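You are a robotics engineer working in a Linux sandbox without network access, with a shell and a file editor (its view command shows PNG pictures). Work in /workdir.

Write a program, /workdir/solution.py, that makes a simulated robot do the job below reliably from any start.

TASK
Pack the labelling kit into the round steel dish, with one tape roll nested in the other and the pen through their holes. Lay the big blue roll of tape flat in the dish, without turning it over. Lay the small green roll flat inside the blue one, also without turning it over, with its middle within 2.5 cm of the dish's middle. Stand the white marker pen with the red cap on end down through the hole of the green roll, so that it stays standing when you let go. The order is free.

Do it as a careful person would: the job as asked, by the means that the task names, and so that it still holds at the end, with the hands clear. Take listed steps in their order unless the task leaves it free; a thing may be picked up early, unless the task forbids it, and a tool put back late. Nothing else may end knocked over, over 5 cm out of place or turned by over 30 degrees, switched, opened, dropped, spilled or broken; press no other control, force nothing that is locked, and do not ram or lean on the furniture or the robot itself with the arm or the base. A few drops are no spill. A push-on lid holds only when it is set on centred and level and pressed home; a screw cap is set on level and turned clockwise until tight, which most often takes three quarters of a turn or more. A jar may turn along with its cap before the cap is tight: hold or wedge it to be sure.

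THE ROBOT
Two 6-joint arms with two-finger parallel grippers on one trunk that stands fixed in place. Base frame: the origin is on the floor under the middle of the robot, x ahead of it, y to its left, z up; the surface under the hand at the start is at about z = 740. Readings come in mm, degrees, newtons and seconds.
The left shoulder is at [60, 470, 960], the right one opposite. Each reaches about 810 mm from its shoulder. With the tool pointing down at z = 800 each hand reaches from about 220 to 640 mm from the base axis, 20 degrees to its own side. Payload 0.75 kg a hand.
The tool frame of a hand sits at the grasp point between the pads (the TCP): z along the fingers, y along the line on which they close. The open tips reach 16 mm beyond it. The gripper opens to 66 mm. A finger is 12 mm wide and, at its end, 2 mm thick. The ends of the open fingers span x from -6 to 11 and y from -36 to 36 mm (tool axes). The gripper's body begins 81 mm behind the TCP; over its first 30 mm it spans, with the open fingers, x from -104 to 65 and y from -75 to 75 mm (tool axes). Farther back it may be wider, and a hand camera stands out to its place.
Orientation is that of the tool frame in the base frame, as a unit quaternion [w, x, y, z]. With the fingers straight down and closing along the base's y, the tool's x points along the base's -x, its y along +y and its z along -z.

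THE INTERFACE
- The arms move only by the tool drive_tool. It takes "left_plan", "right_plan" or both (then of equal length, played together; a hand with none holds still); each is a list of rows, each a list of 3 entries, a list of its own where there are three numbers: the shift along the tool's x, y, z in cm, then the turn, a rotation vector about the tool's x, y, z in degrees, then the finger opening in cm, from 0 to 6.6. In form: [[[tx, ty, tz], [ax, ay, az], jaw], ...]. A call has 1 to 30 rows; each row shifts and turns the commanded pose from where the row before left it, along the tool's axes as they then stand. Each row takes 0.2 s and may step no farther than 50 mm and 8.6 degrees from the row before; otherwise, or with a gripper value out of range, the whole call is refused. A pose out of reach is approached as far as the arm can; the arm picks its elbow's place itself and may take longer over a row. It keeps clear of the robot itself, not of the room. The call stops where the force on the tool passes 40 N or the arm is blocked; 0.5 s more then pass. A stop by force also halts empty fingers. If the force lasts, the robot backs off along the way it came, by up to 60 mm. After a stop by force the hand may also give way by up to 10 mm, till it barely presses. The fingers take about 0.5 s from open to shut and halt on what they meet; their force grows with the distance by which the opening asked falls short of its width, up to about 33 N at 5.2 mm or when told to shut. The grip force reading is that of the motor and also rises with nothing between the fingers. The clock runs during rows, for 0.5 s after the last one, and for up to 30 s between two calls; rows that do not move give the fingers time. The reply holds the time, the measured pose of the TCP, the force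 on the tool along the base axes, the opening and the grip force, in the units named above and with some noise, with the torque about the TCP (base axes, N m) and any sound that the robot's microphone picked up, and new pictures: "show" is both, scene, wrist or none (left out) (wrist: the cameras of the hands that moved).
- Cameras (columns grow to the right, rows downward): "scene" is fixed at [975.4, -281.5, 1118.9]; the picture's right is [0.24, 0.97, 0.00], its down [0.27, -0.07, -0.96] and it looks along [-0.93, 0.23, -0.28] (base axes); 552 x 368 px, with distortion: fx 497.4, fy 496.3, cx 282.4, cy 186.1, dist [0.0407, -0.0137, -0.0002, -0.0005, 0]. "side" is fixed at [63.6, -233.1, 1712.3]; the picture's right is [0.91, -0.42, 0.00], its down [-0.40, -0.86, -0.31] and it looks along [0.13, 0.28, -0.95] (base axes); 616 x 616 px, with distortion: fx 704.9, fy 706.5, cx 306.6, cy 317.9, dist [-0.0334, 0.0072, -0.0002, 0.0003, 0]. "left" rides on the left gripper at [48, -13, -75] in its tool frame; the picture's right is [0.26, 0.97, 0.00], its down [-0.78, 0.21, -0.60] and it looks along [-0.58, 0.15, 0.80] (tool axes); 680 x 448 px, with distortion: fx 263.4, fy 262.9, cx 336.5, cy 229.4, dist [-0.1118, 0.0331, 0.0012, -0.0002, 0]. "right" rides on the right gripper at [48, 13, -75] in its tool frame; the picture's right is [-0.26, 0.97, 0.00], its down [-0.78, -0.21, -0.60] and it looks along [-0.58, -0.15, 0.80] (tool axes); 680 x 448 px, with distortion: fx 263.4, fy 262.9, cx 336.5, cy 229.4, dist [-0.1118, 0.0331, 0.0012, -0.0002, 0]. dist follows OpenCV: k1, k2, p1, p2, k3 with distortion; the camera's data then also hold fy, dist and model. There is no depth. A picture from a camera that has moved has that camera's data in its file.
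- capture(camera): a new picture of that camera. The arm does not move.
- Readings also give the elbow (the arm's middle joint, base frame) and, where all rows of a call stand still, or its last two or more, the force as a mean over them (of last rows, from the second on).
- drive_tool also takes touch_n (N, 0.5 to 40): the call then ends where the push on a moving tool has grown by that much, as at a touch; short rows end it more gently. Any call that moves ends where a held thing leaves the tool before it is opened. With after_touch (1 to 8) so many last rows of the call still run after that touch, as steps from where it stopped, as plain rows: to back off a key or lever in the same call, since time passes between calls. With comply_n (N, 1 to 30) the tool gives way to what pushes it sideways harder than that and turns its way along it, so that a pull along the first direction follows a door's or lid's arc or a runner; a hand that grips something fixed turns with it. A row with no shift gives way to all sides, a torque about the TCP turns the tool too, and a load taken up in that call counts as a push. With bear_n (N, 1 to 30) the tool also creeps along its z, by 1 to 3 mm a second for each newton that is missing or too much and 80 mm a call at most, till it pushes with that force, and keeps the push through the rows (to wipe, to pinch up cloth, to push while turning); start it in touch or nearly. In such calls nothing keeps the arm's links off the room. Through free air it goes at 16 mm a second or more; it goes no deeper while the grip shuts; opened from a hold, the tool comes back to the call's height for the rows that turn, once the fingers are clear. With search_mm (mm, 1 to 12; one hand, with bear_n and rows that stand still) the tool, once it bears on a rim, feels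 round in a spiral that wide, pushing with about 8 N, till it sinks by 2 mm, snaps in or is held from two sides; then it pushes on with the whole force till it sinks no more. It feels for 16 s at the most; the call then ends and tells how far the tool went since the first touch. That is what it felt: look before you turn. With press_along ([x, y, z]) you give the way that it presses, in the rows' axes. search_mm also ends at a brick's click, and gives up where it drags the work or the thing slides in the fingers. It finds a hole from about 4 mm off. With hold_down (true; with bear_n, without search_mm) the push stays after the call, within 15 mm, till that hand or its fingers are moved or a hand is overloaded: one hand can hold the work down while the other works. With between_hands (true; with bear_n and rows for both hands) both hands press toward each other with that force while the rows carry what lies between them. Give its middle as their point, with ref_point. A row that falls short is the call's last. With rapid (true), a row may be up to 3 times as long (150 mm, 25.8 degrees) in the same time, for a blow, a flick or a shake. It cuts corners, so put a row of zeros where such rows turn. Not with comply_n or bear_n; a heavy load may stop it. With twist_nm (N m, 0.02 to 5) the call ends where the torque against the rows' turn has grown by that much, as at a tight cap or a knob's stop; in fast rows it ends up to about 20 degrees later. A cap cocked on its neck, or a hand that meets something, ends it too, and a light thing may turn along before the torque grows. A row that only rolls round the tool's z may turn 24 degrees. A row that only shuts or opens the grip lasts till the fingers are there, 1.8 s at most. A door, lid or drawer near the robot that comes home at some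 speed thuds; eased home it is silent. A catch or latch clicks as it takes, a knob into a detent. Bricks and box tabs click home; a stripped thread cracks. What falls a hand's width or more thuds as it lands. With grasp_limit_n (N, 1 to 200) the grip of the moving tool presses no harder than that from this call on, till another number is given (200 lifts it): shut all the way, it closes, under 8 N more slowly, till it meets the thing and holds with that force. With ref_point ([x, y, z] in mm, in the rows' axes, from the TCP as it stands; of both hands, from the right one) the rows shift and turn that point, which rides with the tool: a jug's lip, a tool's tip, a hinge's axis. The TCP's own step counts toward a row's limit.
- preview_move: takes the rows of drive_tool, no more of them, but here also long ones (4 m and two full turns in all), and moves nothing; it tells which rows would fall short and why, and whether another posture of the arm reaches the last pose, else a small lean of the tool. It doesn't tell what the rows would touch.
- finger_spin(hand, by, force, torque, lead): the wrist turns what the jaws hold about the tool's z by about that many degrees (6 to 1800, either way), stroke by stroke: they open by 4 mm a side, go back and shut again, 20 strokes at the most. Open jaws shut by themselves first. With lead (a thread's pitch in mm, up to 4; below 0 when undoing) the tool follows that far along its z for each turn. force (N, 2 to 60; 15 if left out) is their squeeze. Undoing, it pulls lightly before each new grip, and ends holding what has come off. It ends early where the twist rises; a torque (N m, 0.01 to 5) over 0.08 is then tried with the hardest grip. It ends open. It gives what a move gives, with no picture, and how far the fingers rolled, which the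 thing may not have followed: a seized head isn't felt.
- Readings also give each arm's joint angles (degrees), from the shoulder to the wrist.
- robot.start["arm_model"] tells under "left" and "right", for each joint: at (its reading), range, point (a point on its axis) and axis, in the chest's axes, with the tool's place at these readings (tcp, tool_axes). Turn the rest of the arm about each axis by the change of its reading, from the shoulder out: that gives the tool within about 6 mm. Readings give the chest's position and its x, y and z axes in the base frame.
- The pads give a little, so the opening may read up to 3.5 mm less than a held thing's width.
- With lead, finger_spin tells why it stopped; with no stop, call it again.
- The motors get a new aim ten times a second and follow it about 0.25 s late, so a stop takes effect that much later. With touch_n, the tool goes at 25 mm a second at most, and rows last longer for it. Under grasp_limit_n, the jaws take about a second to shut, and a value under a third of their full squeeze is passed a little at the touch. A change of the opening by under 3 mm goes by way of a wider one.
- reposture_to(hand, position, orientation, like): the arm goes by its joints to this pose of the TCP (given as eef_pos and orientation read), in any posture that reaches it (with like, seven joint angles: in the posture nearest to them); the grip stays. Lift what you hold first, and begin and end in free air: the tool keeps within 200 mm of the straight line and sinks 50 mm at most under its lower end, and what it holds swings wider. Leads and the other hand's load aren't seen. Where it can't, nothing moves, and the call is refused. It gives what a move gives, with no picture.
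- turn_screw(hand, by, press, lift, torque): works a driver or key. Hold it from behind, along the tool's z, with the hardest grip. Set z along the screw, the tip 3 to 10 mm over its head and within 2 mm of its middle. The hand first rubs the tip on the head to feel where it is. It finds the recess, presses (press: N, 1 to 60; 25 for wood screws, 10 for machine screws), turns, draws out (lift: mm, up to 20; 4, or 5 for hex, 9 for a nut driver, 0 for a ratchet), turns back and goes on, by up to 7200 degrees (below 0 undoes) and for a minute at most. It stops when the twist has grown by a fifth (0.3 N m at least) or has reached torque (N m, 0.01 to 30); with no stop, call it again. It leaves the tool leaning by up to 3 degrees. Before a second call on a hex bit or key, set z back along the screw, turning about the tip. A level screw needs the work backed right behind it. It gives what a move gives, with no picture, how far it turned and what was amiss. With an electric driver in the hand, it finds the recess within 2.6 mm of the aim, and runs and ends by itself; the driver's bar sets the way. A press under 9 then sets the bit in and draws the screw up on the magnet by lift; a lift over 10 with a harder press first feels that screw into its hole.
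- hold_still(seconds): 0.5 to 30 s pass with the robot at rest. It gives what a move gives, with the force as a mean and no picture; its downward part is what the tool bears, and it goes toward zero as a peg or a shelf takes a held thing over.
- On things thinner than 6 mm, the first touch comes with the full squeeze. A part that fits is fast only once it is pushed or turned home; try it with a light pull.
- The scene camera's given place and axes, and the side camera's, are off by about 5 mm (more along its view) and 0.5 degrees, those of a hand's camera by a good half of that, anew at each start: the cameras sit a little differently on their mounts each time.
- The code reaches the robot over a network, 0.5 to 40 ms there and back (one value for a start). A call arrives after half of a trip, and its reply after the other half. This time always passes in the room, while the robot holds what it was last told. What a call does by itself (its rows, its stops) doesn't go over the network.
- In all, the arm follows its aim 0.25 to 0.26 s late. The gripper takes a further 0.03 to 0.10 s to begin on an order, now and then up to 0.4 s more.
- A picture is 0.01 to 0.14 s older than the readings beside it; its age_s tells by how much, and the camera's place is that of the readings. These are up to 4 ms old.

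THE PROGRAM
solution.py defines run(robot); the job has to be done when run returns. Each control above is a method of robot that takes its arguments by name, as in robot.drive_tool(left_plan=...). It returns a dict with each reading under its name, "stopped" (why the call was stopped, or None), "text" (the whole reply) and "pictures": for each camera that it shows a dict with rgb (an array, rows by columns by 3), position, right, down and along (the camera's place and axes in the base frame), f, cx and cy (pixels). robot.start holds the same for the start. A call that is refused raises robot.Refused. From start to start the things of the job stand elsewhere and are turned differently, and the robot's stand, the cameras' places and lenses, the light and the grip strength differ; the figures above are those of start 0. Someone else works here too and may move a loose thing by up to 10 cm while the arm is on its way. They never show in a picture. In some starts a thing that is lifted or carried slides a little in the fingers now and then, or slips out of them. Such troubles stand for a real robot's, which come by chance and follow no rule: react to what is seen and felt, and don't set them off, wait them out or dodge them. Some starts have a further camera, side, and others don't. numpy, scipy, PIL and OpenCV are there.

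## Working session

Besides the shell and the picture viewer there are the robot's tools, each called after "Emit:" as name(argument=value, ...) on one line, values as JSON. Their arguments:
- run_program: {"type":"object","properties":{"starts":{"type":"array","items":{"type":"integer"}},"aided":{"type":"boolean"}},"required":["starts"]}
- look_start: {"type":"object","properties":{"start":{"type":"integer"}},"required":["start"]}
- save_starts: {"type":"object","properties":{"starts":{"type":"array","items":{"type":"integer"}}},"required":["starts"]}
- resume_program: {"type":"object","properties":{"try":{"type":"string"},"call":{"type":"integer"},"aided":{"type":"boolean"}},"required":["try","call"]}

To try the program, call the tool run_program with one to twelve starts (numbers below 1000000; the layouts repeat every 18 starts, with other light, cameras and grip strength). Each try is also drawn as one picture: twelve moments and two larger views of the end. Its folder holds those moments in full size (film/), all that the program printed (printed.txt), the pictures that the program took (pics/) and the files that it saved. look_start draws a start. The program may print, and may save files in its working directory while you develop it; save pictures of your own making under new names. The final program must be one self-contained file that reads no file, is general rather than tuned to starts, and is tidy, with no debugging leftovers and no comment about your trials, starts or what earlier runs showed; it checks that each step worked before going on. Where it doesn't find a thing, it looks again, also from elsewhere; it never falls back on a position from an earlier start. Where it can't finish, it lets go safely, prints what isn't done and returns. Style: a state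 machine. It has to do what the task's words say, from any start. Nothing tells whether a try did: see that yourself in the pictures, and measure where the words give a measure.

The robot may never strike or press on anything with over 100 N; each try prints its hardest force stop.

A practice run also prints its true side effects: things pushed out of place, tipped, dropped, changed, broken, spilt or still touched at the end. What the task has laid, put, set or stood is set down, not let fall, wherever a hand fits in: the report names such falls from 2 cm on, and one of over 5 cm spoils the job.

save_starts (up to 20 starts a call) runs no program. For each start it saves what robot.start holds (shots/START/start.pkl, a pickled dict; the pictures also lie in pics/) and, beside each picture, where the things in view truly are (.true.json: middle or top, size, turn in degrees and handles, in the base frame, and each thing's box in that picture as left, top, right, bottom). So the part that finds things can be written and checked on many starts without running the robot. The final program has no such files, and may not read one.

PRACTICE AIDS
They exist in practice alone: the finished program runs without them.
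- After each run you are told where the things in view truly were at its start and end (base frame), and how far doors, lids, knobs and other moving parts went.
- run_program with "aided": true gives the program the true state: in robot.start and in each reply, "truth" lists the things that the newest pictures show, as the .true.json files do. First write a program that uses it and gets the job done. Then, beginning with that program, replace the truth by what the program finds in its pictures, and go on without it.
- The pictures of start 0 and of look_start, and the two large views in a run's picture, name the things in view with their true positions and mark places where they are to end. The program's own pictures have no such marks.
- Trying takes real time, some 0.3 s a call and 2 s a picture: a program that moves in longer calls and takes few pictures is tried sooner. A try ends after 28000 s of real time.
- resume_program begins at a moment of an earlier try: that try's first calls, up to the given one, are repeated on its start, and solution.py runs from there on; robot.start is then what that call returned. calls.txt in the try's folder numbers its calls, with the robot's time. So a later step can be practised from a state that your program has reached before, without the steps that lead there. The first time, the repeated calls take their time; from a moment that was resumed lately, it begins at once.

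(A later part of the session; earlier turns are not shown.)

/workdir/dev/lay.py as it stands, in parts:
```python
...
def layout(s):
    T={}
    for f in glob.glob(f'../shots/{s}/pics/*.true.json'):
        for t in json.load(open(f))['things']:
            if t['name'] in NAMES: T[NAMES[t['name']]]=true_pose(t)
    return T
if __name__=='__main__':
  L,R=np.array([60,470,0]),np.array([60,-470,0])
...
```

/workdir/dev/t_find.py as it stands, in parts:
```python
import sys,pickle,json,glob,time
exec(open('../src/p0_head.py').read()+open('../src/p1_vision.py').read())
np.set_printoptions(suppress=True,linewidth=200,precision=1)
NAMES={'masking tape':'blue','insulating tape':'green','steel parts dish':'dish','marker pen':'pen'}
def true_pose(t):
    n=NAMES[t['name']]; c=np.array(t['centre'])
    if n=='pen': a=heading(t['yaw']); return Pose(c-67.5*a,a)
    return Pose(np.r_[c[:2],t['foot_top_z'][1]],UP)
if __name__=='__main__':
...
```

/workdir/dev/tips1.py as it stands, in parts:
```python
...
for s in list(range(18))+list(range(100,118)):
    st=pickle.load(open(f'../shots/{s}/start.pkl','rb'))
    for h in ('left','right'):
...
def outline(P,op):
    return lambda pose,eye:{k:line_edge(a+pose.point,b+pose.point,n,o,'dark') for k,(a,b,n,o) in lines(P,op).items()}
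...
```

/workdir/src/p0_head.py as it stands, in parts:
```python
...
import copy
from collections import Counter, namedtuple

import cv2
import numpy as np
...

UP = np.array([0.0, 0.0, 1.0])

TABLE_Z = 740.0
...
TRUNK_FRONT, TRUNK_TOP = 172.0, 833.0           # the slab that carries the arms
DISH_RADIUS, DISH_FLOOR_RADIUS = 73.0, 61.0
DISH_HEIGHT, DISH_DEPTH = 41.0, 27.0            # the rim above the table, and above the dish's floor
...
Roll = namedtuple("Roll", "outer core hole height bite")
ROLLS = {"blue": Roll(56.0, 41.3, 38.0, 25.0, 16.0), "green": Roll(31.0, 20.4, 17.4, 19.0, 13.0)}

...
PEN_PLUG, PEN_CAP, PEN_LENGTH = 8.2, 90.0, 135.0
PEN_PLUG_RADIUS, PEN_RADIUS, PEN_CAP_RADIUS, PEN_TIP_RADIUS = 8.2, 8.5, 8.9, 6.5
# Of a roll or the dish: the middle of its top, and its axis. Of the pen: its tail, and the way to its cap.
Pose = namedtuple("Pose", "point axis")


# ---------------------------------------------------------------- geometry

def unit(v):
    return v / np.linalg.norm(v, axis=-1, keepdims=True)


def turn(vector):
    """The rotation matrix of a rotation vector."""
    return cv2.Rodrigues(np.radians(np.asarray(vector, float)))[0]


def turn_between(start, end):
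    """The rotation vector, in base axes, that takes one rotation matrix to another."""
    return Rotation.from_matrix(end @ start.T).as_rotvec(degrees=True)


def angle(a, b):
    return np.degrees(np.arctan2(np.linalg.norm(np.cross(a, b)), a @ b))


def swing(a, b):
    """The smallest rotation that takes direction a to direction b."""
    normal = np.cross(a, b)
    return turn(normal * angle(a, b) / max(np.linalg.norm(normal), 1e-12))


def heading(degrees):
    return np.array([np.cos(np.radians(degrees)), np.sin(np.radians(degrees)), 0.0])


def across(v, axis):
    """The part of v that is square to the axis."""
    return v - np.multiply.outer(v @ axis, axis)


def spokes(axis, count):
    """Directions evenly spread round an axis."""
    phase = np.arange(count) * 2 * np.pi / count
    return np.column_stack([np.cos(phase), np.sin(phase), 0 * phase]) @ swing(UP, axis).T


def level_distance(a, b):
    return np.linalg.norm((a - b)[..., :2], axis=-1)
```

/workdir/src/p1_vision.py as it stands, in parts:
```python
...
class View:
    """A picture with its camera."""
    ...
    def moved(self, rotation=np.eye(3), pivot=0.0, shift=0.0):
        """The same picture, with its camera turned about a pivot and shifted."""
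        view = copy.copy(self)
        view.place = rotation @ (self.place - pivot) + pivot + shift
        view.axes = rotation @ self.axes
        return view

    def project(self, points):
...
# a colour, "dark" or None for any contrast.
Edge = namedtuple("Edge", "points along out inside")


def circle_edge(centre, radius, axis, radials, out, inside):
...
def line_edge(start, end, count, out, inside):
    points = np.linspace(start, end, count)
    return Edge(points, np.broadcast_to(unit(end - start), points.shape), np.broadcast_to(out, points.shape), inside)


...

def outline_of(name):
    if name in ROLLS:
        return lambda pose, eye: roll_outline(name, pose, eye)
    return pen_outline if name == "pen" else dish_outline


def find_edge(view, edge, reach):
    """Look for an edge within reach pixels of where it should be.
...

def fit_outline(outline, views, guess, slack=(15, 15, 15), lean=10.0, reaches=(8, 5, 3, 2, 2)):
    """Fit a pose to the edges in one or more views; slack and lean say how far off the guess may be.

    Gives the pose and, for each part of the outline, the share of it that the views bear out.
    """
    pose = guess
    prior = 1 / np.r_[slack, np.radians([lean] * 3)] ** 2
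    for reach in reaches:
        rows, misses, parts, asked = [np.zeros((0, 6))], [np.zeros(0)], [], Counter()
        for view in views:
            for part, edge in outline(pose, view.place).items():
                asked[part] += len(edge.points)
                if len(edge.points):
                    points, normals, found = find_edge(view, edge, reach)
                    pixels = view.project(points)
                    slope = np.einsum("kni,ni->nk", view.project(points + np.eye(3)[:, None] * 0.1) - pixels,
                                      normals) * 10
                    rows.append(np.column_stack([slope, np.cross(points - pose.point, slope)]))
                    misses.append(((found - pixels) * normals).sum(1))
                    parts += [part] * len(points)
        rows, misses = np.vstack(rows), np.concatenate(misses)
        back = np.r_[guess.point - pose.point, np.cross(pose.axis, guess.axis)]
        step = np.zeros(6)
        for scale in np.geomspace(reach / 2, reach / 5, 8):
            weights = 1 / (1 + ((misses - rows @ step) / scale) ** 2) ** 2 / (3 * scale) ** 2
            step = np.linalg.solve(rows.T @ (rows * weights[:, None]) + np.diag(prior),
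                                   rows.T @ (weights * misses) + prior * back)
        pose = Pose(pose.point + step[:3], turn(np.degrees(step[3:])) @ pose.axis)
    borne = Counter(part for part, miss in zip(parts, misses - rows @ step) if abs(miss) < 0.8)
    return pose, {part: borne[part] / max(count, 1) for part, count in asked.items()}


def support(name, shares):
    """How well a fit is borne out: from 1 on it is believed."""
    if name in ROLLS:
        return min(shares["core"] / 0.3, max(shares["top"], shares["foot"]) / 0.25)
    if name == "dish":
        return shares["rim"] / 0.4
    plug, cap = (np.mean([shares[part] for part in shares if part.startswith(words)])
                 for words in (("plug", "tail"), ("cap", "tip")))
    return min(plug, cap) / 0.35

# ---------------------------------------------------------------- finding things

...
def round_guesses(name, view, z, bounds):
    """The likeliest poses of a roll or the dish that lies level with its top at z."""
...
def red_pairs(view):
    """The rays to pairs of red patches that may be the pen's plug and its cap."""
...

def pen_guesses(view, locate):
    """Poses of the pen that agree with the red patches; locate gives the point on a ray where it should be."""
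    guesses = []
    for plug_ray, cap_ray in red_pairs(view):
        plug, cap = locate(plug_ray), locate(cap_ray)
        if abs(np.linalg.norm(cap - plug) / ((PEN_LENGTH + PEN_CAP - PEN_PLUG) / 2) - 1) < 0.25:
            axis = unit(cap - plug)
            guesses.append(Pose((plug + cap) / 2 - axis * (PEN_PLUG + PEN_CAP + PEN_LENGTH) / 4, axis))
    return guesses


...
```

View /workdir/v/a.png

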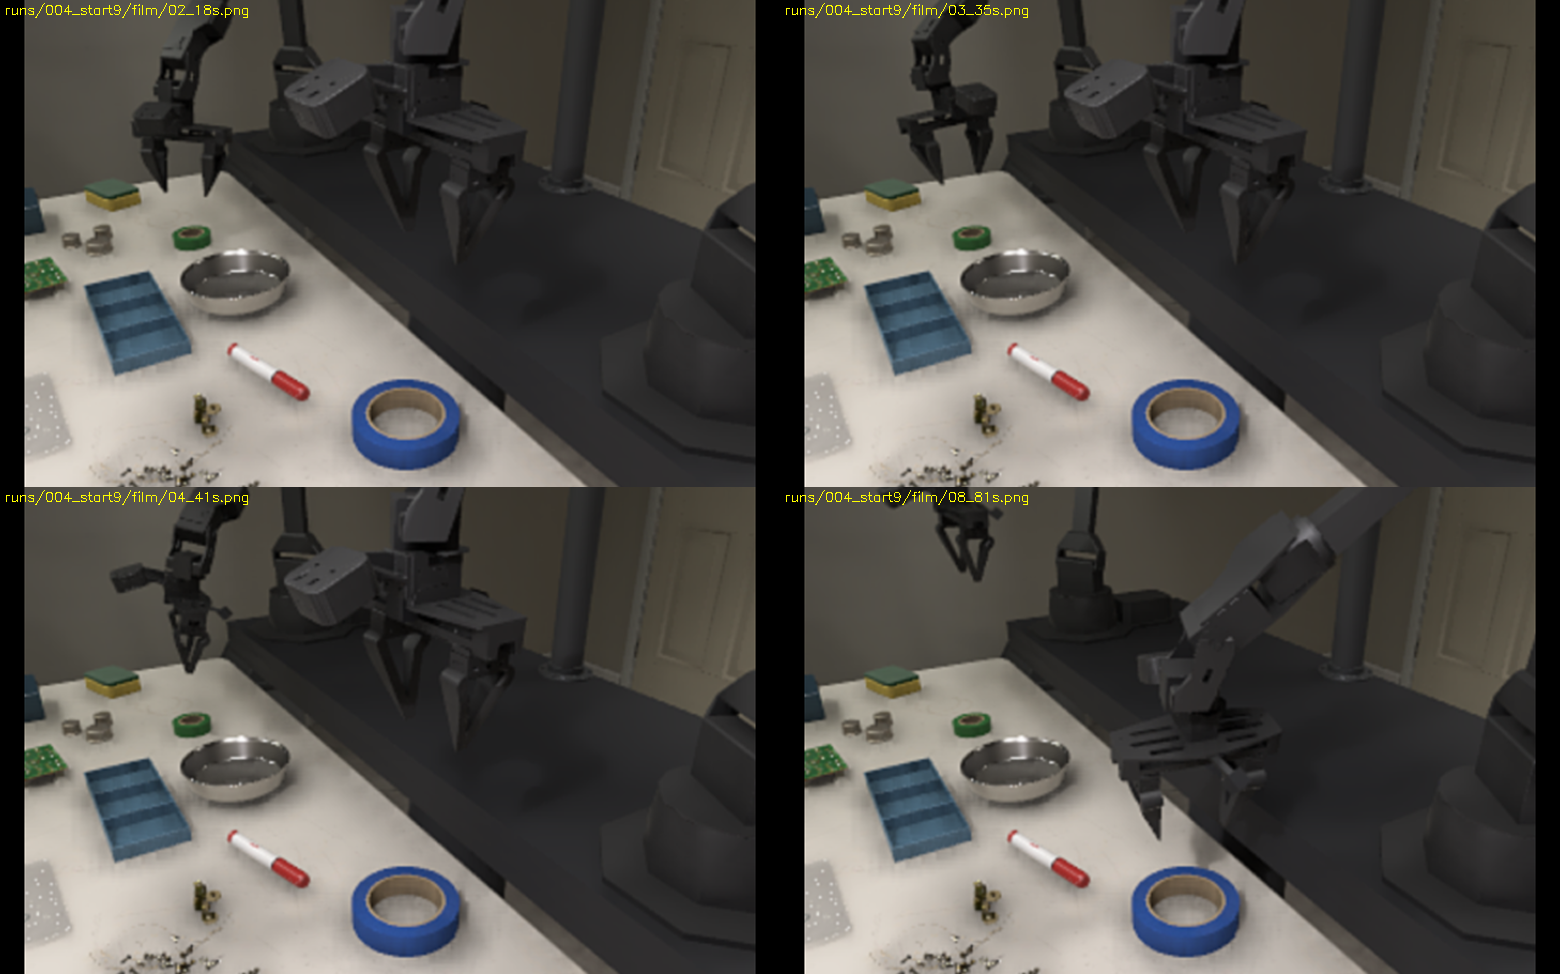

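```bash
cd /workdir; df -h . | tail -1; python3 - <<'E'
import re
s=open('src/p0_head.py').read()
s=s.replace('''from collections import Counter, namedtuple
''','''from collections import Counter, namedtuple
from enum import Enum, auto
''')
s=s.replace('''ROLLS = {"blue": Roll(56.0, 41.3, 38.0, 25.0, 16.0), "green": Roll(31.0, 20.4, 17.4, 19.0, 13.0)}''','''ROLLS = {"blue": Roll(56.0, 41.3, 38.0, 25.0, 16.0), "green": Roll(31.0, 20.4, 17.4, 19.0, 12.0)}''')
s=s.replace('''Pose = namedtuple("Pose", "point axis")
''','''Pose = namedtuple("Pose", "point axis")
# The TCP and the tool's axes.
Hand = namedtuple("Hand", "point axes")

FULL_OPENING, FINGER_REACH = 66.0, 16.0
CAMERA_PLACE = np.array([48.0, 0.0, -75.0])
''')
s=s.replace('''UP = np.array([0.0, 0.0, 1.0])''','''AHEAD, LEFT, UP = np.eye(3)''')
s+='''

def hand_axes(head, tilt=0.0):
    """Fingers down with the camera facing the heading, then tilted toward that heading."""
    return turn(head * UP) @ np.diag([-1.0, 1.0, -1.0]) @ turn(-tilt * LEFT)


def raised(hand, height):
    return Hand(hand.point + height * UP, hand.axes)


def backed(hand, distance):
    return Hand(hand.point - distance * hand.axes[:, 2], hand.axes)


def grip_of(pose, hand):
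    """A pose in the tool's frame."""
    return Pose(hand.axes.T @ (pose.point - hand.point), hand.axes.T @ pose.axis)


def pose_of(grip, hand):
    return Pose(hand.point + hand.axes @ grip.point, hand.axes @ grip.axis)


def hand_for(pose, grip, axes):
    """The hand that has a thing in this pose by this grip, turned as little as can be from the given axes."""
    axes = swing(axes @ grip.axis, pose.axis) @ axes
    return Hand(pose.point - axes @ grip.point, axes)
'''
open('src/p0_head.py','w').write(s)

s=open('src/p1_vision.py').read()
s=s.replace('''def outline_of(name):''','''def finger_outline(pose, eye):
    """The tips of the fully open fingers, in the tool's frame."""
    edges = {}
    for side in (-1, 1):
        for part, start, end, count, out in (("end", (0, 0, 16.3), (8, 0, 16.3), 6, (0, -1, 1)),
                                             ("inner", (-3.1, 0.4, 12), (-13.4, 3.3, -16), 14, (-1, -1, 0)),
                                             ("outer", (8.7, 5.6, 12), (12, 12.3, -4), 12, (1, 0, 0.5))):
            mirror, root = np.array([1, side, 1]), pose.point + side * FULL_OPENING / 2 * LEFT
            edges[f"{part} {side}"] = line_edge(root + mirror * start, root + mirror * end, count, mirror * out, "dark")
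    return edges


def outline_of(name):''')
old=s[s.index('def fit_outline'):s.index('# ---------------------------------------------------------------- finding things')]
new='''def fit_outline(outline, views, guess, slack=(15, 15, 15), lean=10.0, reaches=(8, 5, 3, 2, 2)):
    """Fit a pose to the edges in one or more views; slack and lean say how far off the guess may be.

    Gives the pose and, for each view, the share of each part of the outline that the view bears out.
    """
    pose = guess
    prior = 1 / np.r_[slack, np.radians([lean] * 3)] ** 2
    for reach in reaches:
        rows, misses, owners = [np.zeros((0, 6))], [np.zeros(0)], []
        outlines = [outline(pose, view.place) for view in views]
        for index, view in enumerate(views):
            for part, edge in outlines[index].items():
                if len(edge.points):
                    points, normals, found = find_edge(view, edge, reach)
                    pixels = view.project(points)
                    slope = np.einsum("kni,ni->nk", view.project(points + np.eye(3)[:, None] * 0.1) - pixels,
                                      normals) * 10
                    rows.append(np.column_stack([slope, np.cross(points - pose.point, slope)]))
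                    misses.append(((found - pixels) * normals).sum(1))
                    owners += [(index, part)] * len(points)
        rows, misses = np.vstack(rows), np.concatenate(misses)
        back = np.r_[guess.point - pose.point, np.cross(pose.axis, guess.axis)]
        step = np.zeros(6)
        for scale in np.geomspace(reach / 2, reach / 5, 8):
            weights = 1 / (1 + ((misses - rows @ step) / scale) ** 2) ** 2 / (3 * scale) ** 2
            step = np.linalg.solve(rows.T @ (rows * weights[:, None]) + np.diag(prior),
                                   rows.T @ (weights * misses) + prior * back)
        pose = Pose(pose.point + step[:3], turn(np.degrees(step[3:])) @ pose.axis)
    borne = Counter(owner for owner, miss in zip(owners, misses - rows @ step) if abs(miss) < 0.8)
    return pose, [{part: borne[index, part] / max(len(edge.points), 1) for part, edge in edges.items()}
                  for index, edges in enumerate(outlines)]


def support(name, shares):
    """How well a view bears out a fit: from 1 on it is believed."""
    if name in ROLLS:
        return min(shares["core"] / 0.3, max(shares["top"], shares["foot"]) / 0.25)
    if name == "dish":
        return shares["rim"] / 0.4
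    plug, barrel, cap = (np.mean([shares[part] for part in shares if part.startswith(words)])
                         for words in (("plug", "tail"), "barrel", ("cap", "tip")))
    return min(max(plug, barrel), cap) / 0.35


def best_fit(name, views, guesses, slack=(15, 15, 15), lean=8.0):
    """The best of the fits from several guesses; None if none is believed."""
    fits = [fit_outline(outline_of(name), views, guess, slack, lean) for guess in guesses]
    fits = [Fit(pose, min(support(name, each) for each in shares)) for pose, shares in fits]
    return max((fit for fit in fits if fit.support >= 1), key=lambda fit: fit.support, default=None)


'''
s=s.replace(old,new)
s=s.replace('''Edge = namedtuple("Edge", "points along out inside")
''','''Edge = namedtuple("Edge", "points along out inside")
Fit = namedtuple("Fit", "pose support")
''')
s=s[:s.index('def pen_guesses')]+'''def pen_guesses(view, point, normal):
    """Poses of the pen, in the plane through the point, that agree with the red patches."""
    guesses = []
    for rays in red_pairs(view):
        plug, cap = (view.place + ray * ((point - view.place) @ normal) / (ray @ normal) for ray in rays)
        if abs(np.linalg.norm(cap - plug) / ((PEN_LENGTH + PEN_CAP - PEN_PLUG) / 2) - 1) < 0.25:
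            axis = unit(cap - plug)
            guesses.append(Pose((plug + cap) / 2 - axis * (PEN_PLUG + PEN_CAP + PEN_LENGTH) / 4, axis))
    return guesses


def middle(name, pose):
    return pose.point + (PEN_LENGTH / 2 * pose.axis if name == "pen" else 0)


def guesses_near(name, view, expected, spread):
    """Poses worth a fit, within spread of the expected one and about as high."""
    centre = middle(name, expected)
    if name == "pen":
        normal = UP if abs(expected.axis[2]) < 0.4 else across(view.place - centre, expected.axis)
        guesses = pen_guesses(view, centre, normal)
    else:
        bounds = centre[[0, 0, 1, 1]] + spread * np.array([-1, 1, -1, 1])
        guesses = [guess for rise in (-15, 0, 15) for guess in round_guesses(name, view, centre[2] + rise, bounds)]
    return [guess for guess in guesses if level_distance(middle(name, guess), centre) < spread]


def seek(name, views, expected, spread):
    """Measure a thing that is within spread of where it is expected. Gives its fit, or None."""
    first = best_fit(name, views[:1], [expected] + guesses_near(name, views[0], expected, spread))
    if len(views) == 1:
        return first
    return best_fit(name, views, [expected] + ([first.pose] if first else []))


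def levelled(view, pose):
    """A view and a flat thing's pose in it, both turned about the camera so that the thing is level."""
    rotation = swing(pose.axis, UP)
    return view.moved(rotation, view.place), Pose(view.place + rotation @ (pose.point - view.place), UP)
'''
open('src/p1_vision.py','w').write(s)
E
cat > src/p2_arm.py <<'E'


# ---------------------------------------------------------------- the arms

JOINTS = [0, 1, 3, 4, 5, 6]                     # the readings that belong to real joints
FOREARM_TO_TOOL = turn(90 * LEFT)
# Corners of the hand's body in the tool's frame: motor housing, camera, finger rail and wrist.
BODY = np.array([(x, side * y, z) for side in (-1, 1)
                 for x, y, z in ((-104, 25, -81), (-104, 25, -140), (65, 25, -70), (-25, 75, -81), (25, 75, -81),
                                 (-45, 45, -150), (45, 45, -150), (-45, 45, -220), (45, 45, -220))], float)
TIPS = np.array([(0, side * 36, FINGER_REACH) for side in (-1, 1)], float)


def headroom(points):
    """How far the lowest of the points is above all that may stand in the room."""
    x, y, z = points.T
    top = np.where(x < TRUNK_FRONT + 20, TRUNK_TOP + 20, TABLE_Z + DISH_HEIGHT + 8)
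    return (z - np.where((x > 640) | (abs(y) > 470), TABLE_Z + 160, top)).min()


def on_hand(points, hand):
    return hand.point + points @ hand.axes.T


class Arm:
    """One arm with its hand and camera. Its wrist is always bent the same way, well clear of straight."""

    def __init__(self, robot, side):
        self.robot, self.side = robot, side
        model = robot.start["arm_model"][side]
        points = np.array(model["point"])
        upper = points[3] - points[1]
        self.shoulder = robot.start["chest position"] + points[1]
        self.lengths = np.linalg.norm([upper, points[5] - points[3], model["tcp"] - points[5]], axis=1)
        self.crook = angle(upper, UP) * np.sign(upper[0]) - model["at"][1]
        self.mirror = model["axis"][0][2]
        self.limits = np.array(model["range"])[JOINTS].T
        # A joint rests within `slack` of its command less `trim`; both are refined from each move.
        self.trim = np.array([0.0, -0.3, 0.0, 0.0, 0.0, 0.0])
        self.slack = np.array([0.15, 0.85, 0.4, 0.5, 0.3, 0.5])
        self.camera_shift = np.zeros(3)
        self.jaw = FULL_OPENING
        self.read(robot.start)
        self.command = self.joints
        self.calibrate(robot.start["pictures"][side])

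    # Kinematics

    def forward(self, joints):
        waist, shoulder, elbow, roll, bend, spin = joints
        plane = turn(self.mirror * waist * UP)
        forearm = plane @ turn((shoulder + elbow - 90) * LEFT)
        axes = (forearm @ turn(self.mirror * roll * AHEAD) @ turn(bend * LEFT) @ turn(self.mirror * spin * AHEAD)
                @ FOREARM_TO_TOOL)
        links = np.array([(plane @ turn((shoulder + self.crook) * LEFT))[:, 2], forearm[:, 0], axes[:, 2]])
        return Hand(self.shoulder + self.lengths @ links, axes)

    def wrist(self, hand):
        """The way from the shoulder to the wrist."""
        return hand.point - self.lengths[2] * hand.axes[:, 2] - self.shoulder

    def inverse(self, hand):
        """The joint angles for a hand, which is drawn in toward the shoulder if it is out of reach."""
        upper, lower, _ = self.lengths
        wrist = self.wrist(hand)
        span = min(np.linalg.norm(wrist), upper + lower - 3)
        waist = np.degrees(np.arctan2(wrist[1], wrist[0]))
        shoulder = angle(wrist, UP) - np.degrees(np.arccos((upper ** 2 + span ** 2 - lower ** 2) / (2 * upper * span)))
        elbow = np.degrees(np.arccos((span ** 2 - upper ** 2 - lower ** 2) / (2 * upper * lower)))
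        rest = (turn(waist * UP) @ turn((shoulder + elbow - 90) * LEFT)).T @ hand.axes @ FOREARM_TO_TOOL.T
        roll, spin = np.degrees([np.arctan2(rest[1, 0], -rest[2, 0]), np.arctan2(rest[0, 1], rest[0, 2])])
        return np.array([self.mirror * waist, shoulder - self.crook, elbow + self.crook,
                         self.mirror * roll, angle(rest[:, 0], AHEAD), self.mirror * spin])

    def ease(self, hand):
        """How much room the arm has at this hand, in degrees and mm; below 0 it can't work there."""
        joints, corners = self.inverse(hand), on_hand(BODY, hand)
        return min((joints - self.limits[0]).min() - 8, (self.limits[1] - joints).min() - 8, joints[4] - 20,
                   self.lengths[:2].sum() - np.linalg.norm(self.wrist(hand)) - 15,
                   level_distance(corners, self.shoulder).min() - 130, headroom(corners))

    def hull(self, hand):
        """Points that stand for the hand and the forearm."""
        shoulder = self.inverse(hand)[:2]
        elbow = self.shoulder + self.lengths[0] * (turn(self.mirror * shoulder[0] * UP)
                                                   @ turn((shoulder[1] + self.crook) * LEFT))[:, 2]
        return np.vstack([on_hand(BODY, hand), on_hand(TIPS, hand),
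                          np.linspace(self.shoulder + self.wrist(hand), elbow, 6)])

    # Motion

    def read(self, reply):
        w, x, y, z = reply[self.side + "_orientation"]
        self.hand = Hand(np.array(reply[self.side + "_eef_pos"], float), Rotation.from_quat([x, y, z, w]).as_matrix())
        self.joints = self.inverse(self.hand)
        self.opening = reply[self.side + "_opening"]

    def drive(self, path):
        """Command a path of joint angles. False if the robot ended it early."""
        hands = [self.forward(self.command)]
        for start, end in zip([self.command] + path, path):
            last, goal = hands[-1], self.forward(end)
            pieces = 1 + int(max(np.linalg.norm(goal.point - last.point) / 40,
                                 np.linalg.norm(turn_between(last.axes, goal.axes)) / 7))
            hands += [self.forward(joints) for joints in np.linspace(start, end, pieces + 1)[1:]]
        rows = [[(a.axes.T @ (b.point - a.point) / 10).tolist(), (a.axes.T @ turn_between(a.axes, b.axes)).tolist(),
                 self.jaw / 10] for a, b in zip(hands, hands[1:])]
        for first in range(0, len(rows), 30):
            reply = self.robot.drive_tool(**{self.side + "_plan": rows[first:first + 30]})
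            self.read(reply)
            if reply["stopped"] or "out of reach" in reply["text"]:
                self.command = self.joints
                return False
        self.command = path[-1]
        return True

    def route(self, goal, step):
        """Hands along the straight line to the goal, turned the way that the joints would turn them."""
        end = self.inverse(goal)
        count = 1 + int(max(np.linalg.norm(goal.point - self.hand.point) / step, abs(end - self.joints).max() / 6,
                            np.linalg.norm(turn_between(self.hand.axes, goal.axes)) / 5))
        return [Hand(point, self.forward(joints).axes) for point, joints
                in zip(np.linspace(self.hand.point, goal.point, count + 1), np.linspace(self.joints, end, count + 1))]

    def move(self, goal, step=25.0, touching=False):
        """Move straight to the goal, leading each joint by its friction. False if the robot ended it early."""
        path = np.clip([self.inverse(hand) for hand in self.route(goal, step)],
                       self.limits[0] + 4, self.limits[1] - 4)
        ways = np.clip(np.diff(path, axis=0) * (len(path) - 1) / 0.15, -1, 1)
        led = list(path[1:] + self.trim + ways * self.slack)
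        if not self.drive(led + led[-1:] * 2 + [path[-1] + self.trim]):
            return False
        miss = path[-1] - self.joints
        if not touching:
            miss = 0.3 * np.clip(miss, -1, 1)
            self.trim = np.clip(self.trim + miss, -2, 2)
            self.slack = np.clip(self.slack + miss * ways[-1], 0, 1.5)
        return True

    def travel(self, goal, load=np.zeros((0, 3))):
        """Move to the goal, over whatever may be in the way of the hand and its load."""
        points = np.vstack([BODY, TIPS, load])
        lift = -min(headroom(on_hand(points, hand)) for hand in self.route(goal, 25.0))
        stops = [raised(self.hand, lift), raised(goal, lift)] if lift > 0 else []
        return all(self.move(stop) for stop in stops + [goal])

    def park(self):
        """Rise, then go to the arm's own side with the fingers open."""
        home = Hand(np.array([300.0, np.sign(self.shoulder[1]) * 350.0, TABLE_Z + 260]), hand_axes(0))
        if np.linalg.norm(self.hand.point - home.point) > 20:
            if self.hand.point[2] < home.point[2] - 40:
                self.move(raised(self.hand, home.point[2] - 30 - self.hand.point[2]))
            self.jaw = FULL_OPENING
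            self.move(home)

    def set_jaw(self, opening):
        self.jaw = opening
        return self.drive([self.command] * 3)

    # The camera

    def calibrate(self, picture):
        """Find how the camera sits on its mount, from where the open fingers show."""
        view = View(picture).moved(self.hand.axes.T, self.hand.point, -self.hand.point)
        pose, (shares,) = fit_outline(finger_outline, [view], Pose(np.zeros(3), UP), (20, 20, 20), 0.01,
                                      (24, 16, 8, 5, 3, 2))
        if np.mean(list(shares.values())) > 0.6:
            self.camera_shift = -pose.point

    def look(self):
        reply = self.robot.capture(camera=self.side)
        self.read(reply)
        picture = reply["pictures"][self.side]
        if self.opening > FULL_OPENING - 1:
            self.calibrate(picture)
        return View(picture).moved(shift=self.hand.axes @ self.camera_shift)
E
cat > src/p3_plan.py <<'E'


# ---------------------------------------------------------------- planning

# base: what the thing goes into. anchor: the ring on which the watching camera gets its bearings.
# width: the thing between the fingers. gape: their opening on the way in.
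# shy: how far off its base's middle a roll is set, to leave room for the finger outside its wall.
Thing = namedtuple("Thing", "base anchor width gape shy")
THINGS = {"blue": Thing("dish", "dish", 18.0, 40.0, 2.0),
          "green": Thing("blue", "blue", 13.6, 33.0, 5.0),
          "pen": Thing("green", "blue", 17.0, 33.0, 0.0)}
# How high a thing's point is above what it rests on.
HEIGHTS = {"dish": DISH_HEIGHT, "blue": ROLLS["blue"].height, "green": ROLLS["green"].height, "pen": PEN_RADIUS}
FLOOR_Z = TABLE_Z + DISH_HEIGHT - DISH_DEPTH
PEN_HOLD = 78.0                 # the fingers take the barrel this far from the tail
LOOK_DISTANCE = 115.0           # the hand first looks at a thing from this far back
HOVER = 55.0                    # a thing arrives this high over its seat

Plan = namedtuple("Plan", "arm grip pick")


def grips(name):
    """The ways to hold a thing, as its pose in the tool's frame, each with its cost."""
    if name in ROLLS:
        roll = ROLLS[name]
        for tilt in (0, -10, 10, -20, 20, -30, 30):
            axis = turn(tilt * LEFT) @ -UP
            for side in (-1, 1):
                wall = FINGER_REACH * UP + roll.bite * axis
                yield Pose(wall + side * (roll.outer + roll.hole) / 2 * LEFT, axis), abs(tilt)
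    else:
        for tilt in (12, 18, 25, 33, 42):
            for side in (-1, 1):
                axis = np.array([side * np.cos(np.radians(tilt)), 0, -np.sin(np.radians(tilt))])
                under = np.array([side * -axis[2], 0, abs(axis[0])])
                corner = np.array([6.0 * side, 0, FINGER_REACH])
                hold = (corner @ under - PEN_RADIUS) / under[2] * UP
                yield Pose(hold - PEN_HOLD * axis, axis), tilt


def hands_for(pose, grip):
    """The hands, all round, that have a thing in this pose by this grip."""
    start = np.degrees(np.arctan2(pose.axis[1], pose.axis[0]))
    hands = [hand_for(pose, grip, hand_axes(start + head)) for head in range(0, 360, 15)]
    if abs(pose.axis[2]) < 0.4:
        return [hand for hand in hands if abs(hand.axes[2, 1]) < 0.01 and hand.axes[2, 2] < 0]
    return hands


def seat(name, base_point):
    """Where a thing is to end."""
    return Pose(np.r_[base_point[:2], FLOOR_Z + (ROLLS[name].height if name in ROLLS else 0)], UP)


def load_points(name, grip):
    """The lowest points of a held thing, in the tool's frame."""
    if name in ROLLS:
        return grip.point - ROLLS[name].height * grip.axis + ROLLS[name].outer * spokes(grip.axis, 8)
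    return grip.point + np.outer([0, PEN_LENGTH], grip.axis)


def rated(arm, hands, lift):
    """Those hands at which the arm can work and from which it can lift, with their joint angles and costs."""
    eases = [min(arm.ease(hand), arm.ease(raised(hand, lift)) + 10) for hand in hands]
    return [(hand, arm.inverse(hand), 1.5 * max(25 - ease, 0)) for hand, ease in zip(hands, eases) if ease >= 0]


def places(arm, name, grip, base_point):
    """The rated hands that seat a thing; those on the arm's own side leave more room for the other hand."""
    return [(hand, joints, cost + 15 * hand.axes[:, 2] @ unit(base_point - arm.shoulder) * -1)
            for hand, joints, cost in rated(arm, hands_for(seat(name, base_point), grip), HOVER)]


def wrist_travel(start, end):
    return 0.05 * abs(end - start)[3:].sum()


def crowding(name, hand, where):
    """The cost of fingers that come down close to the other things."""
    tips = on_hand(np.array([(0, side * (THINGS[name].gape / 2 + 5), FINGER_REACH) for side in (-1, 1)]), hand)
    gaps = [np.inf]
    for other, pose in where.items():
        if other == "pen" != name:
            gaps.append(level_distance(tips[:, None], np.linspace(pose.point, pose.point + PEN_LENGTH * pose.axis, 9))
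                        .min() - PEN_RADIUS)
        elif other != name:
            radius = ROLLS[other].outer if other in ROLLS else DISH_RADIUS
            gaps.append(abs(level_distance(tips, pose.point) - radius).min())
    return 2 * max(25 - min(gaps), 0)


def plan_job(arms, name, where):
    """The best arm, grip and pick for bringing a thing to its seat; None if there is none."""
    options = []
    for arm in arms:
        for grip, grip_cost in grips(name):
            picks = rated(arm, hands_for(where[name], grip), 60)
            ends = places(arm, name, grip, where["dish"].point) if picks else []
            for pick, joints, cost in picks if ends else []:
                cost += grip_cost + crowding(name, pick, where) + wrist_travel(arm.joints, joints)
                cost += min(end_cost + wrist_travel(joints, end) for _, end, end_cost in ends)
                options.append((cost, Plan(arm, grip, pick)))
    return min(options, key=lambda option: option[0], default=(0, None))[1]


def plan_stations(watcher, target, taken):
    """Two hands from which the watcher sees the target past its fingers, clear of the taken points."""
    elevation, aim = 36.0, 12.0
    options = []
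    for head in range(0, 360, 10):
        axes = hand_axes(head, 90 - elevation - aim)
        sight = hand_axes(head, 90 - elevation)[:, 2]
        for distance in range(250, 400, 20):
            hand = Hand(target - distance * sight - axes @ CAMERA_PLACE, axes)
            if (watcher.ease(hand) >= 0
                    and np.linalg.norm(watcher.hull(hand)[:, None] - taken, axis=-1).min() > 80):
                options.append((head, hand, watcher.inverse(hand), distance))
                break
    pairs = [(a[3] + b[3] + 0.3 * abs(a[2] - b[2]).sum() - (b[0] - a[0]) % 360, [a[1], b[1]])
             for a in options for b in options if 30 <= (b[0] - a[0]) % 360 <= 50]
    return min(pairs, key=lambda pair: pair[0], default=(0, None))[1]
E
cat > dev/t_plan.py <<'E'
import sys,time,pickle,glob,json
exec(''.join(open(f'../src/{f}').read() for f in ('p0_head.py','p1_vision.py','p2_arm.py','p3_plan.py')))
np.set_printoptions(suppress=True,linewidth=220,precision=0)
NAMES={'masking tape':'blue','insulating tape':'green','steel parts dish':'dish','marker pen':'pen'}
def true_pose(t):
    n=NAMES[t['name']]; c=np.array(t['centre'])
    if n=='pen': a=heading(t['yaw']); return Pose(c-67.5*a,a)
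    return Pose(np.r_[c[:2],t['foot_top_z'][1]],UP)
def layout(s):
    T={}
    for f in glob.glob(f'../shots/{s}/pics/*.true.json'):
        for t in json.load(open(f))['things']:
            if t['name'] in NAMES: T[NAMES[t['name']]]=true_pose(t)
    return T
class Rb: pass
def ii(x): return np.round(x).astype(int)
if __name__=='__main__':
 for s in range(18):
    r=Rb(); r.start=pickle.load(open(f'../shots/{s}/start.pkl','rb')); arms=[Arm(r,h) for h in ('left','right')]; W=layout(s)
    for a in arms: a.joints=a.inverse(Hand(np.array([300,np.sign(a.shoulder[1])*350,1000.]),hand_axes(0)))
    for n in THINGS:
        t=time.time(); p=plan_job(arms,n,W)
        if not p: print(s,n,'NONE'); continue
        q=p.arm.inverse(p.pick)
        pl=min(places(p.arm,n,p.grip,W['dish'].point),key=lambda o:o[2]+wrist_travel(q,o[1]))
        w=arms[1-arms.index(p.arm)]
        st=plan_stations(w,W['dish'].point,np.vstack([p.arm.hull(raised(pl[0],h)) for h in (0,HOVER)]))
        print(s,n[0],p.arm.side[0],'ax',ii(np.degrees(np.arctan2(p.grip.axis[0],-p.grip.axis[2]))),'pick',ii(q),ii(p.arm.ease(p.pick)),'place',ii(pl[1]),ii(p.arm.ease(pl[0])),'st',[(ii(h.point).tolist(),ii(w.inverse(h)[3:]).tolist()) for h in st] if st else None,'%.1f'%(time.time()-t))
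E
cd dev; python3 t_plan.py
```

```text
/dev/vda        252G  1.8G   80G   3% /
0 b l ax 10 pick [ 43  26 118   3  46  11] 26 place [ 69  57  53   9  64 126] 5 st [([304, -230, 905], [56, 52, -116]), ([359, -204, 905], [41, 76, -124])] 0.4
0 g r ax 10 pick [ 42  20 130  -1  40  -2] 20 place [55 37 93 -1 60 -5] 25 st [([170, -19, 929], [-50, 41, 83]), ([138, -89, 929], [-43, 78, 95])] 0.4
0 p l ax -72 pick [49 56 60 13 77 41] 6 place [  55   50   85  106   49 -134] 6 st [([264, -230, 905], [67, 33, -104]), ([324, -224, 905], [50, 61, -119])] 0.1
1 b l ax 10 pick [ 41  28 114   6  47  21] 27 place [ 62  40  87  11  49 115] 22 st [([325, -125, 905], [56, 46, -102]), ([380, -99, 905], [43, 76, -112])] 0.5
1 g r ax 0 pick [ 50  33 103   0  44  35] 24 place [ 63  43  80   0  57 -57] 19 st [([419, 86, 929], [40, 94, -109]), ([356, 130, 929], [49, 60, -104])] 0.6
1 pen NONE
2 b l ax 10 pick [ 46  28 115   7  47  25] 27 place [64 47 72 11 61 89] 15 st [([260, -175, 905], [69, 26, -97]), ([320, -169, 905], [52, 56, -113])] 0.8
2 g r ax 0 pick [ 46  31 107   0  42  31] 22 place [65 39 89  0 53 20] 23 st [([123, 31, 952], [-49, 55, 95]), ([99, -60, 952], [-41, 90, 103])] 0.8
2 p l ax -72 pick [ 35  31 112  28  27 112] 7 place [  56   40  108  134   47 -156] 6 st [([280, -176, 905], [64, 37, -104]), ([338, -161, 905], [48, 65, -116])] 0.2
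3 b l ax 10 pick [ 25  25 120   3  45   9] 25 place [ 62  37  91  12  47 114] 25 st [([323, -110, 905], [56, 45, -100]), ([378, -84, 905], [43, 76, -110])] 0.5
3 g r ax 0 pick [ 36  33 104   0  44  36] 24 place [ 64  45  75   0  59 -56] 17 st [([417, 101, 929], [39, 93, -112]), ([354, 145, 929], [49, 61, -105])] 0.4
3 p l ax -72 pick [ 46  53  66 -13  74 -39] 9 place [  43   41  107  104   60 -147] 6 st [([283, -110, 905], [64, 23, -87]), ([343, -104, 905], [51, 55, -104])] 0.2
4 b l ax 10 pick [ 40  26 117   6  46  20] 26 place [62 41 83 12 56 86] 21 st [([258, -139, 905], [68, 22, -91]), ([318, -133, 905], [53, 54, -108])] 0.5
4 g r ax 10 pick [ 51  29 112   8  47  30] 27 place [61 37 92 13 49 97] 25 st [([352, 105, 929], [46, 67, -106]), ([278, 109, 917], [59, 32, -90])] 0.4
4 p l ax -72 pick [ 34  31 111  30  32  97] 12 place [  54   37  115  134   51 -159] 6 st [([278, -140, 905], [64, 34, -99]), ([336, -125, 905], [48, 63, -112])] 0.1
5 b l ax 10 pick [ 24  27 116   9  45  32] 25 place [ 53  42  82  10  50 122] 20 st [([394, -105, 917], [52, 44, -90]), ([452, -73, 905], [43, 77, -100])] 0.4
5 g r ax -10 pick [27 43 84 -6 44 31] 19 place [56 54 58 -5 59 28] 8 st [([420, 174, 929], [49, 60, -102]), ([343, 168, 929], [56, 26, -79])] 0.4
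5 p l ax -72 pick [ 38  60  52 -18  74 -69] 2 place [  36   42  104  111   55 -146] 6 st [([374, -87, 905], [55, 31, -82]), ([434, -81, 905], [46, 65, -98])] 0.1
6 b l ax -20 pick [ 40  34 103 -26  49 119] 19 place [ 52  56  56 -15  53  44] 6 st [([448, -148, 905], [53, 41, -89]), ([508, -142, 905], [44, 76, -100])] 0.4
6 g r ax 0 pick [ 41  33 102   0  44  26] 24 place [46 59 48  0 73 76] 3 st [([519, 107, 929], [43, 80, -92]), ([442, 113, 929], [49, 41, -80])] 0.4
6 p l ax -72 pick [19 52 68 21 56 98] 10 place [  64   53   78 -104   48  130] 6 st [([468, -166, 917], [49, 54, -95]), ([534, -148, 917], [41, 93, -99])] 0.2
7 b l ax 10 pick [ 46  25 120   4  45  13] 25 place [63 40 85 12 54 86] 22 st [([251, -135, 905], [68, 21, -90]), ([311, -129, 905], [54, 53, -108])] 0.5
7 g r ax 10 pick [ 36  27 116   8  45  30] 25 place [62 37 92 13 49 98] 25 st [([345, 109, 929], [47, 66, -106]), ([271, 113, 917], [60, 32, -91])] 0.5
7 p l ax -72 pick [ 54  61  50 -10  84 -33] 1 place [  49   40  108  110   57 -149] 6 st [([251, -135, 905], [68, 21, -90]), ([311, -129, 905], [54, 53, -108])] 0.1
8 b l ax 10 pick [ 32  28 114   7  47  26] 27 place [62 39 87 12 51 99] 23 st [([311, -126, 905], [57, 45, -103]), ([366, -100, 905], [44, 74, -112])] 0.4
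8 g r ax 10 pick [ 14  31 107   9  49  38] 29 place [ 62  38  89  10  45 131] 24 st [([357, 104, 917], [47, 66, -107]), ([291, 138, 929], [57, 37, -92])] 0.5
8 p r ax -72 pick [ 48  59  54  16  55 127] 3 place [  48   36  120  129   55 -160] 6 st [([349, 90, 905], [48, 64, -107]), ([291, 105, 905], [62, 33, -94])] 0.1
9 b l ax 10 pick [ 47  23 124   4  43  14] 23 place [  63   54   58   -8   61 -129] 8 st [([358, -194, 905], [54, 54, -110]), ([413, -168, 905], [41, 81, -118])] 0.4
9 g r ax 10 pick [ 25  26 119   3  45   8] 25 place [ 52  35  97  13  45 102] 25 st [([412, 50, 929], [44, 74, -97]), ([338, 54, 917], [52, 36, -82])] 0.4
9 p l ax -72 pick [ 44  33 108  21  25 133] 5 place [  52   46   95  123   44 -146] 6 st [([338, -195, 905], [59, 44, -106]), ([396, -180, 905], [44, 72, -116])] 0.1
10 b l ax 10 pick [ 45  26 118   7  45  25] 25 place [65 49 68 11 65 75] 13 st [([265, -183, 905], [65, 36, -105]), ([331, -182, 917], [47, 67, -117])] 0.5
10 g r ax 10 pick [ 33  27 116   8  45  27] 25 place [ 58  32 101  14  47  79] 27 st [([339, 62, 929], [47, 65, -101]), ([265, 82, 929], [55, 31, -82])] 0.5
10 p l ax -72 pick [ 49  55  62  -6  80 -19] 7 place [  53   44  100  111   53 -144] 6 st [([245, -182, 905], [70, 25, -96]), ([305, -176, 905], [53, 55, -114])] 0.1
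11 b l ax 10 pick [ 37  25 119   2  45   6] 25 place [ 59  36  93  12  46 110] 26 st [([340, -91, 905], [55, 46, -97]), ([395, -65, 905], [43, 78, -107])] 0.4
11 g r ax 10 pick [ 16  27 117   4  46  13] 26 place [ 61  46  75   9  52 131] 16 st [([386, 139, 917], [45, 71, -110]), ([320, 173, 929], [56, 43, -97])] 0.5
11 pen NONE
12 b l ax 10 pick [ 45  25 121   4  45  12] 25 place [62 40 86 12 57 70] 22 st [([263, -126, 905], [65, 31, -97]), ([329, -125, 917], [48, 64, -110])] 0.6
12 g r ax 10 pick [ 40  28 115   9  45  33] 25 place [62 39 88 12 53 85] 23 st [([359, 104, 929], [43, 76, -110]), ([289, 136, 929], [55, 46, -99])] 0.6
12 p r ax -72 pick [ 54  48  77  13  40 144] 13 place [  47   37  115  110   60 -153] 6 st [([348, 92, 917], [44, 73, -110]), ([283, 105, 905], [59, 41, -100])] 0.2
13 b l ax 10 pick [ 43  22 125   7  42  22] 22 place [  58   43   81  -11   52 -115] 19 st [([380, -115, 905], [53, 51, -100]), ([435, -89, 905], [42, 84, -107])] 0.6
13 g r ax 10 pick [ 46  32 106   7  51  27] 30 place [ 57  45  75   7  51 143] 17 st [([426, 115, 917], [44, 75, -106]), ([360, 149, 929], [54, 45, -94])] 0.6
13 p l ax -72 pick [33 44 85 22 55 70] 13 place [  71   40  109 -126   51  154] 6 st [([360, -133, 917], [55, 42, -95]), ([418, -101, 905], [45, 72, -106])] 0.2
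14 b l ax 10 pick [ 37  29 113   8  47  31] 27 place [ 65  45  76  10  54 119] 17 st [([322, -164, 905], [57, 48, -107]), ([377, -138, 905], [43, 76, -116])] 0.7
14 g r ax 0 pick [ 47  31 106   0  42  32] 22 place [ 62  37  91   0  52 -58] 25 st [([416, 47, 929], [41, 95, -103]), ([353, 91, 929], [49, 58, -99])] 0.7
14 p l ax -72 pick [51 53 67 15 73 45] 9 place [  48   45   97  105   56 -141] 6 st [([282, -164, 905], [68, 27, -96]), ([342, -158, 905], [51, 58, -111])] 0.2
15 b l ax 10 pick [ 45  27 115   7  46  25] 26 place [62 42 82 12 56 85] 20 st [([263, -142, 905], [68, 23, -92]), ([323, -136, 905], [53, 55, -109])] 0.7
15 g r ax 0 pick [ 32  33 104   0  44  17] 24 place [62 39 88  0 53 62] 23 st [([379, 87, 929], [43, 78, -108]), ([309, 119, 929], [54, 47, -97])] 0.7
15 p r ax -72 pick [ 49  55  62  15  50 133] 7 place [  42   38  114  106   61 -151] 6 st [([323, 82, 905], [52, 52, -102]), ([260, 104, 917], [59, 21, -78])] 0.3
16 b l ax 10 pick [ 48  26 118   4  46  15] 26 place [62 41 84 12 55 85] 21 st [([259, -134, 905], [68, 22, -90]), ([319, -128, 905], [53, 54, -108])] 0.5
16 g r ax 10 pick [ 35  27 116   5  46  16] 26 place [61 38 90 13 50 98] 24 st [([353, 110, 929], [46, 67, -106]), ([279, 114, 917], [60, 33, -91])] 0.5
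16 p l ax -72 pick [ 49  44  84 -10  68 -26] 13 place [  48   41  107  108   58 -148] 6 st [([259, -134, 905], [68, 22, -90]), ([319, -128, 905], [53, 54, -108])] 0.2
17 b l ax 10 pick [ 37  26 118   2  46   6] 26 place [ 54  40  85  10  49 123] 22 st [([380, -103, 917], [53, 43, -90]), ([438, -71, 905], [44, 75, -100])] 0.5
17 g r ax 0 pick [ 48  34 100   0  45  33] 25 place [57 58 50  0 72 72] 4 st [([454, 159, 929], [42, 80, -108]), ([380, 179, 929], [53, 49, -98])] 0.5
17 p l ax -72 pick [ 44  42  89 -18  60 -50] 13 place [  37   40  107  113   55 -149] 6 st [([360, -85, 905], [56, 29, -82]), ([420, -79, 905], [47, 63, -98])] 0.1
```

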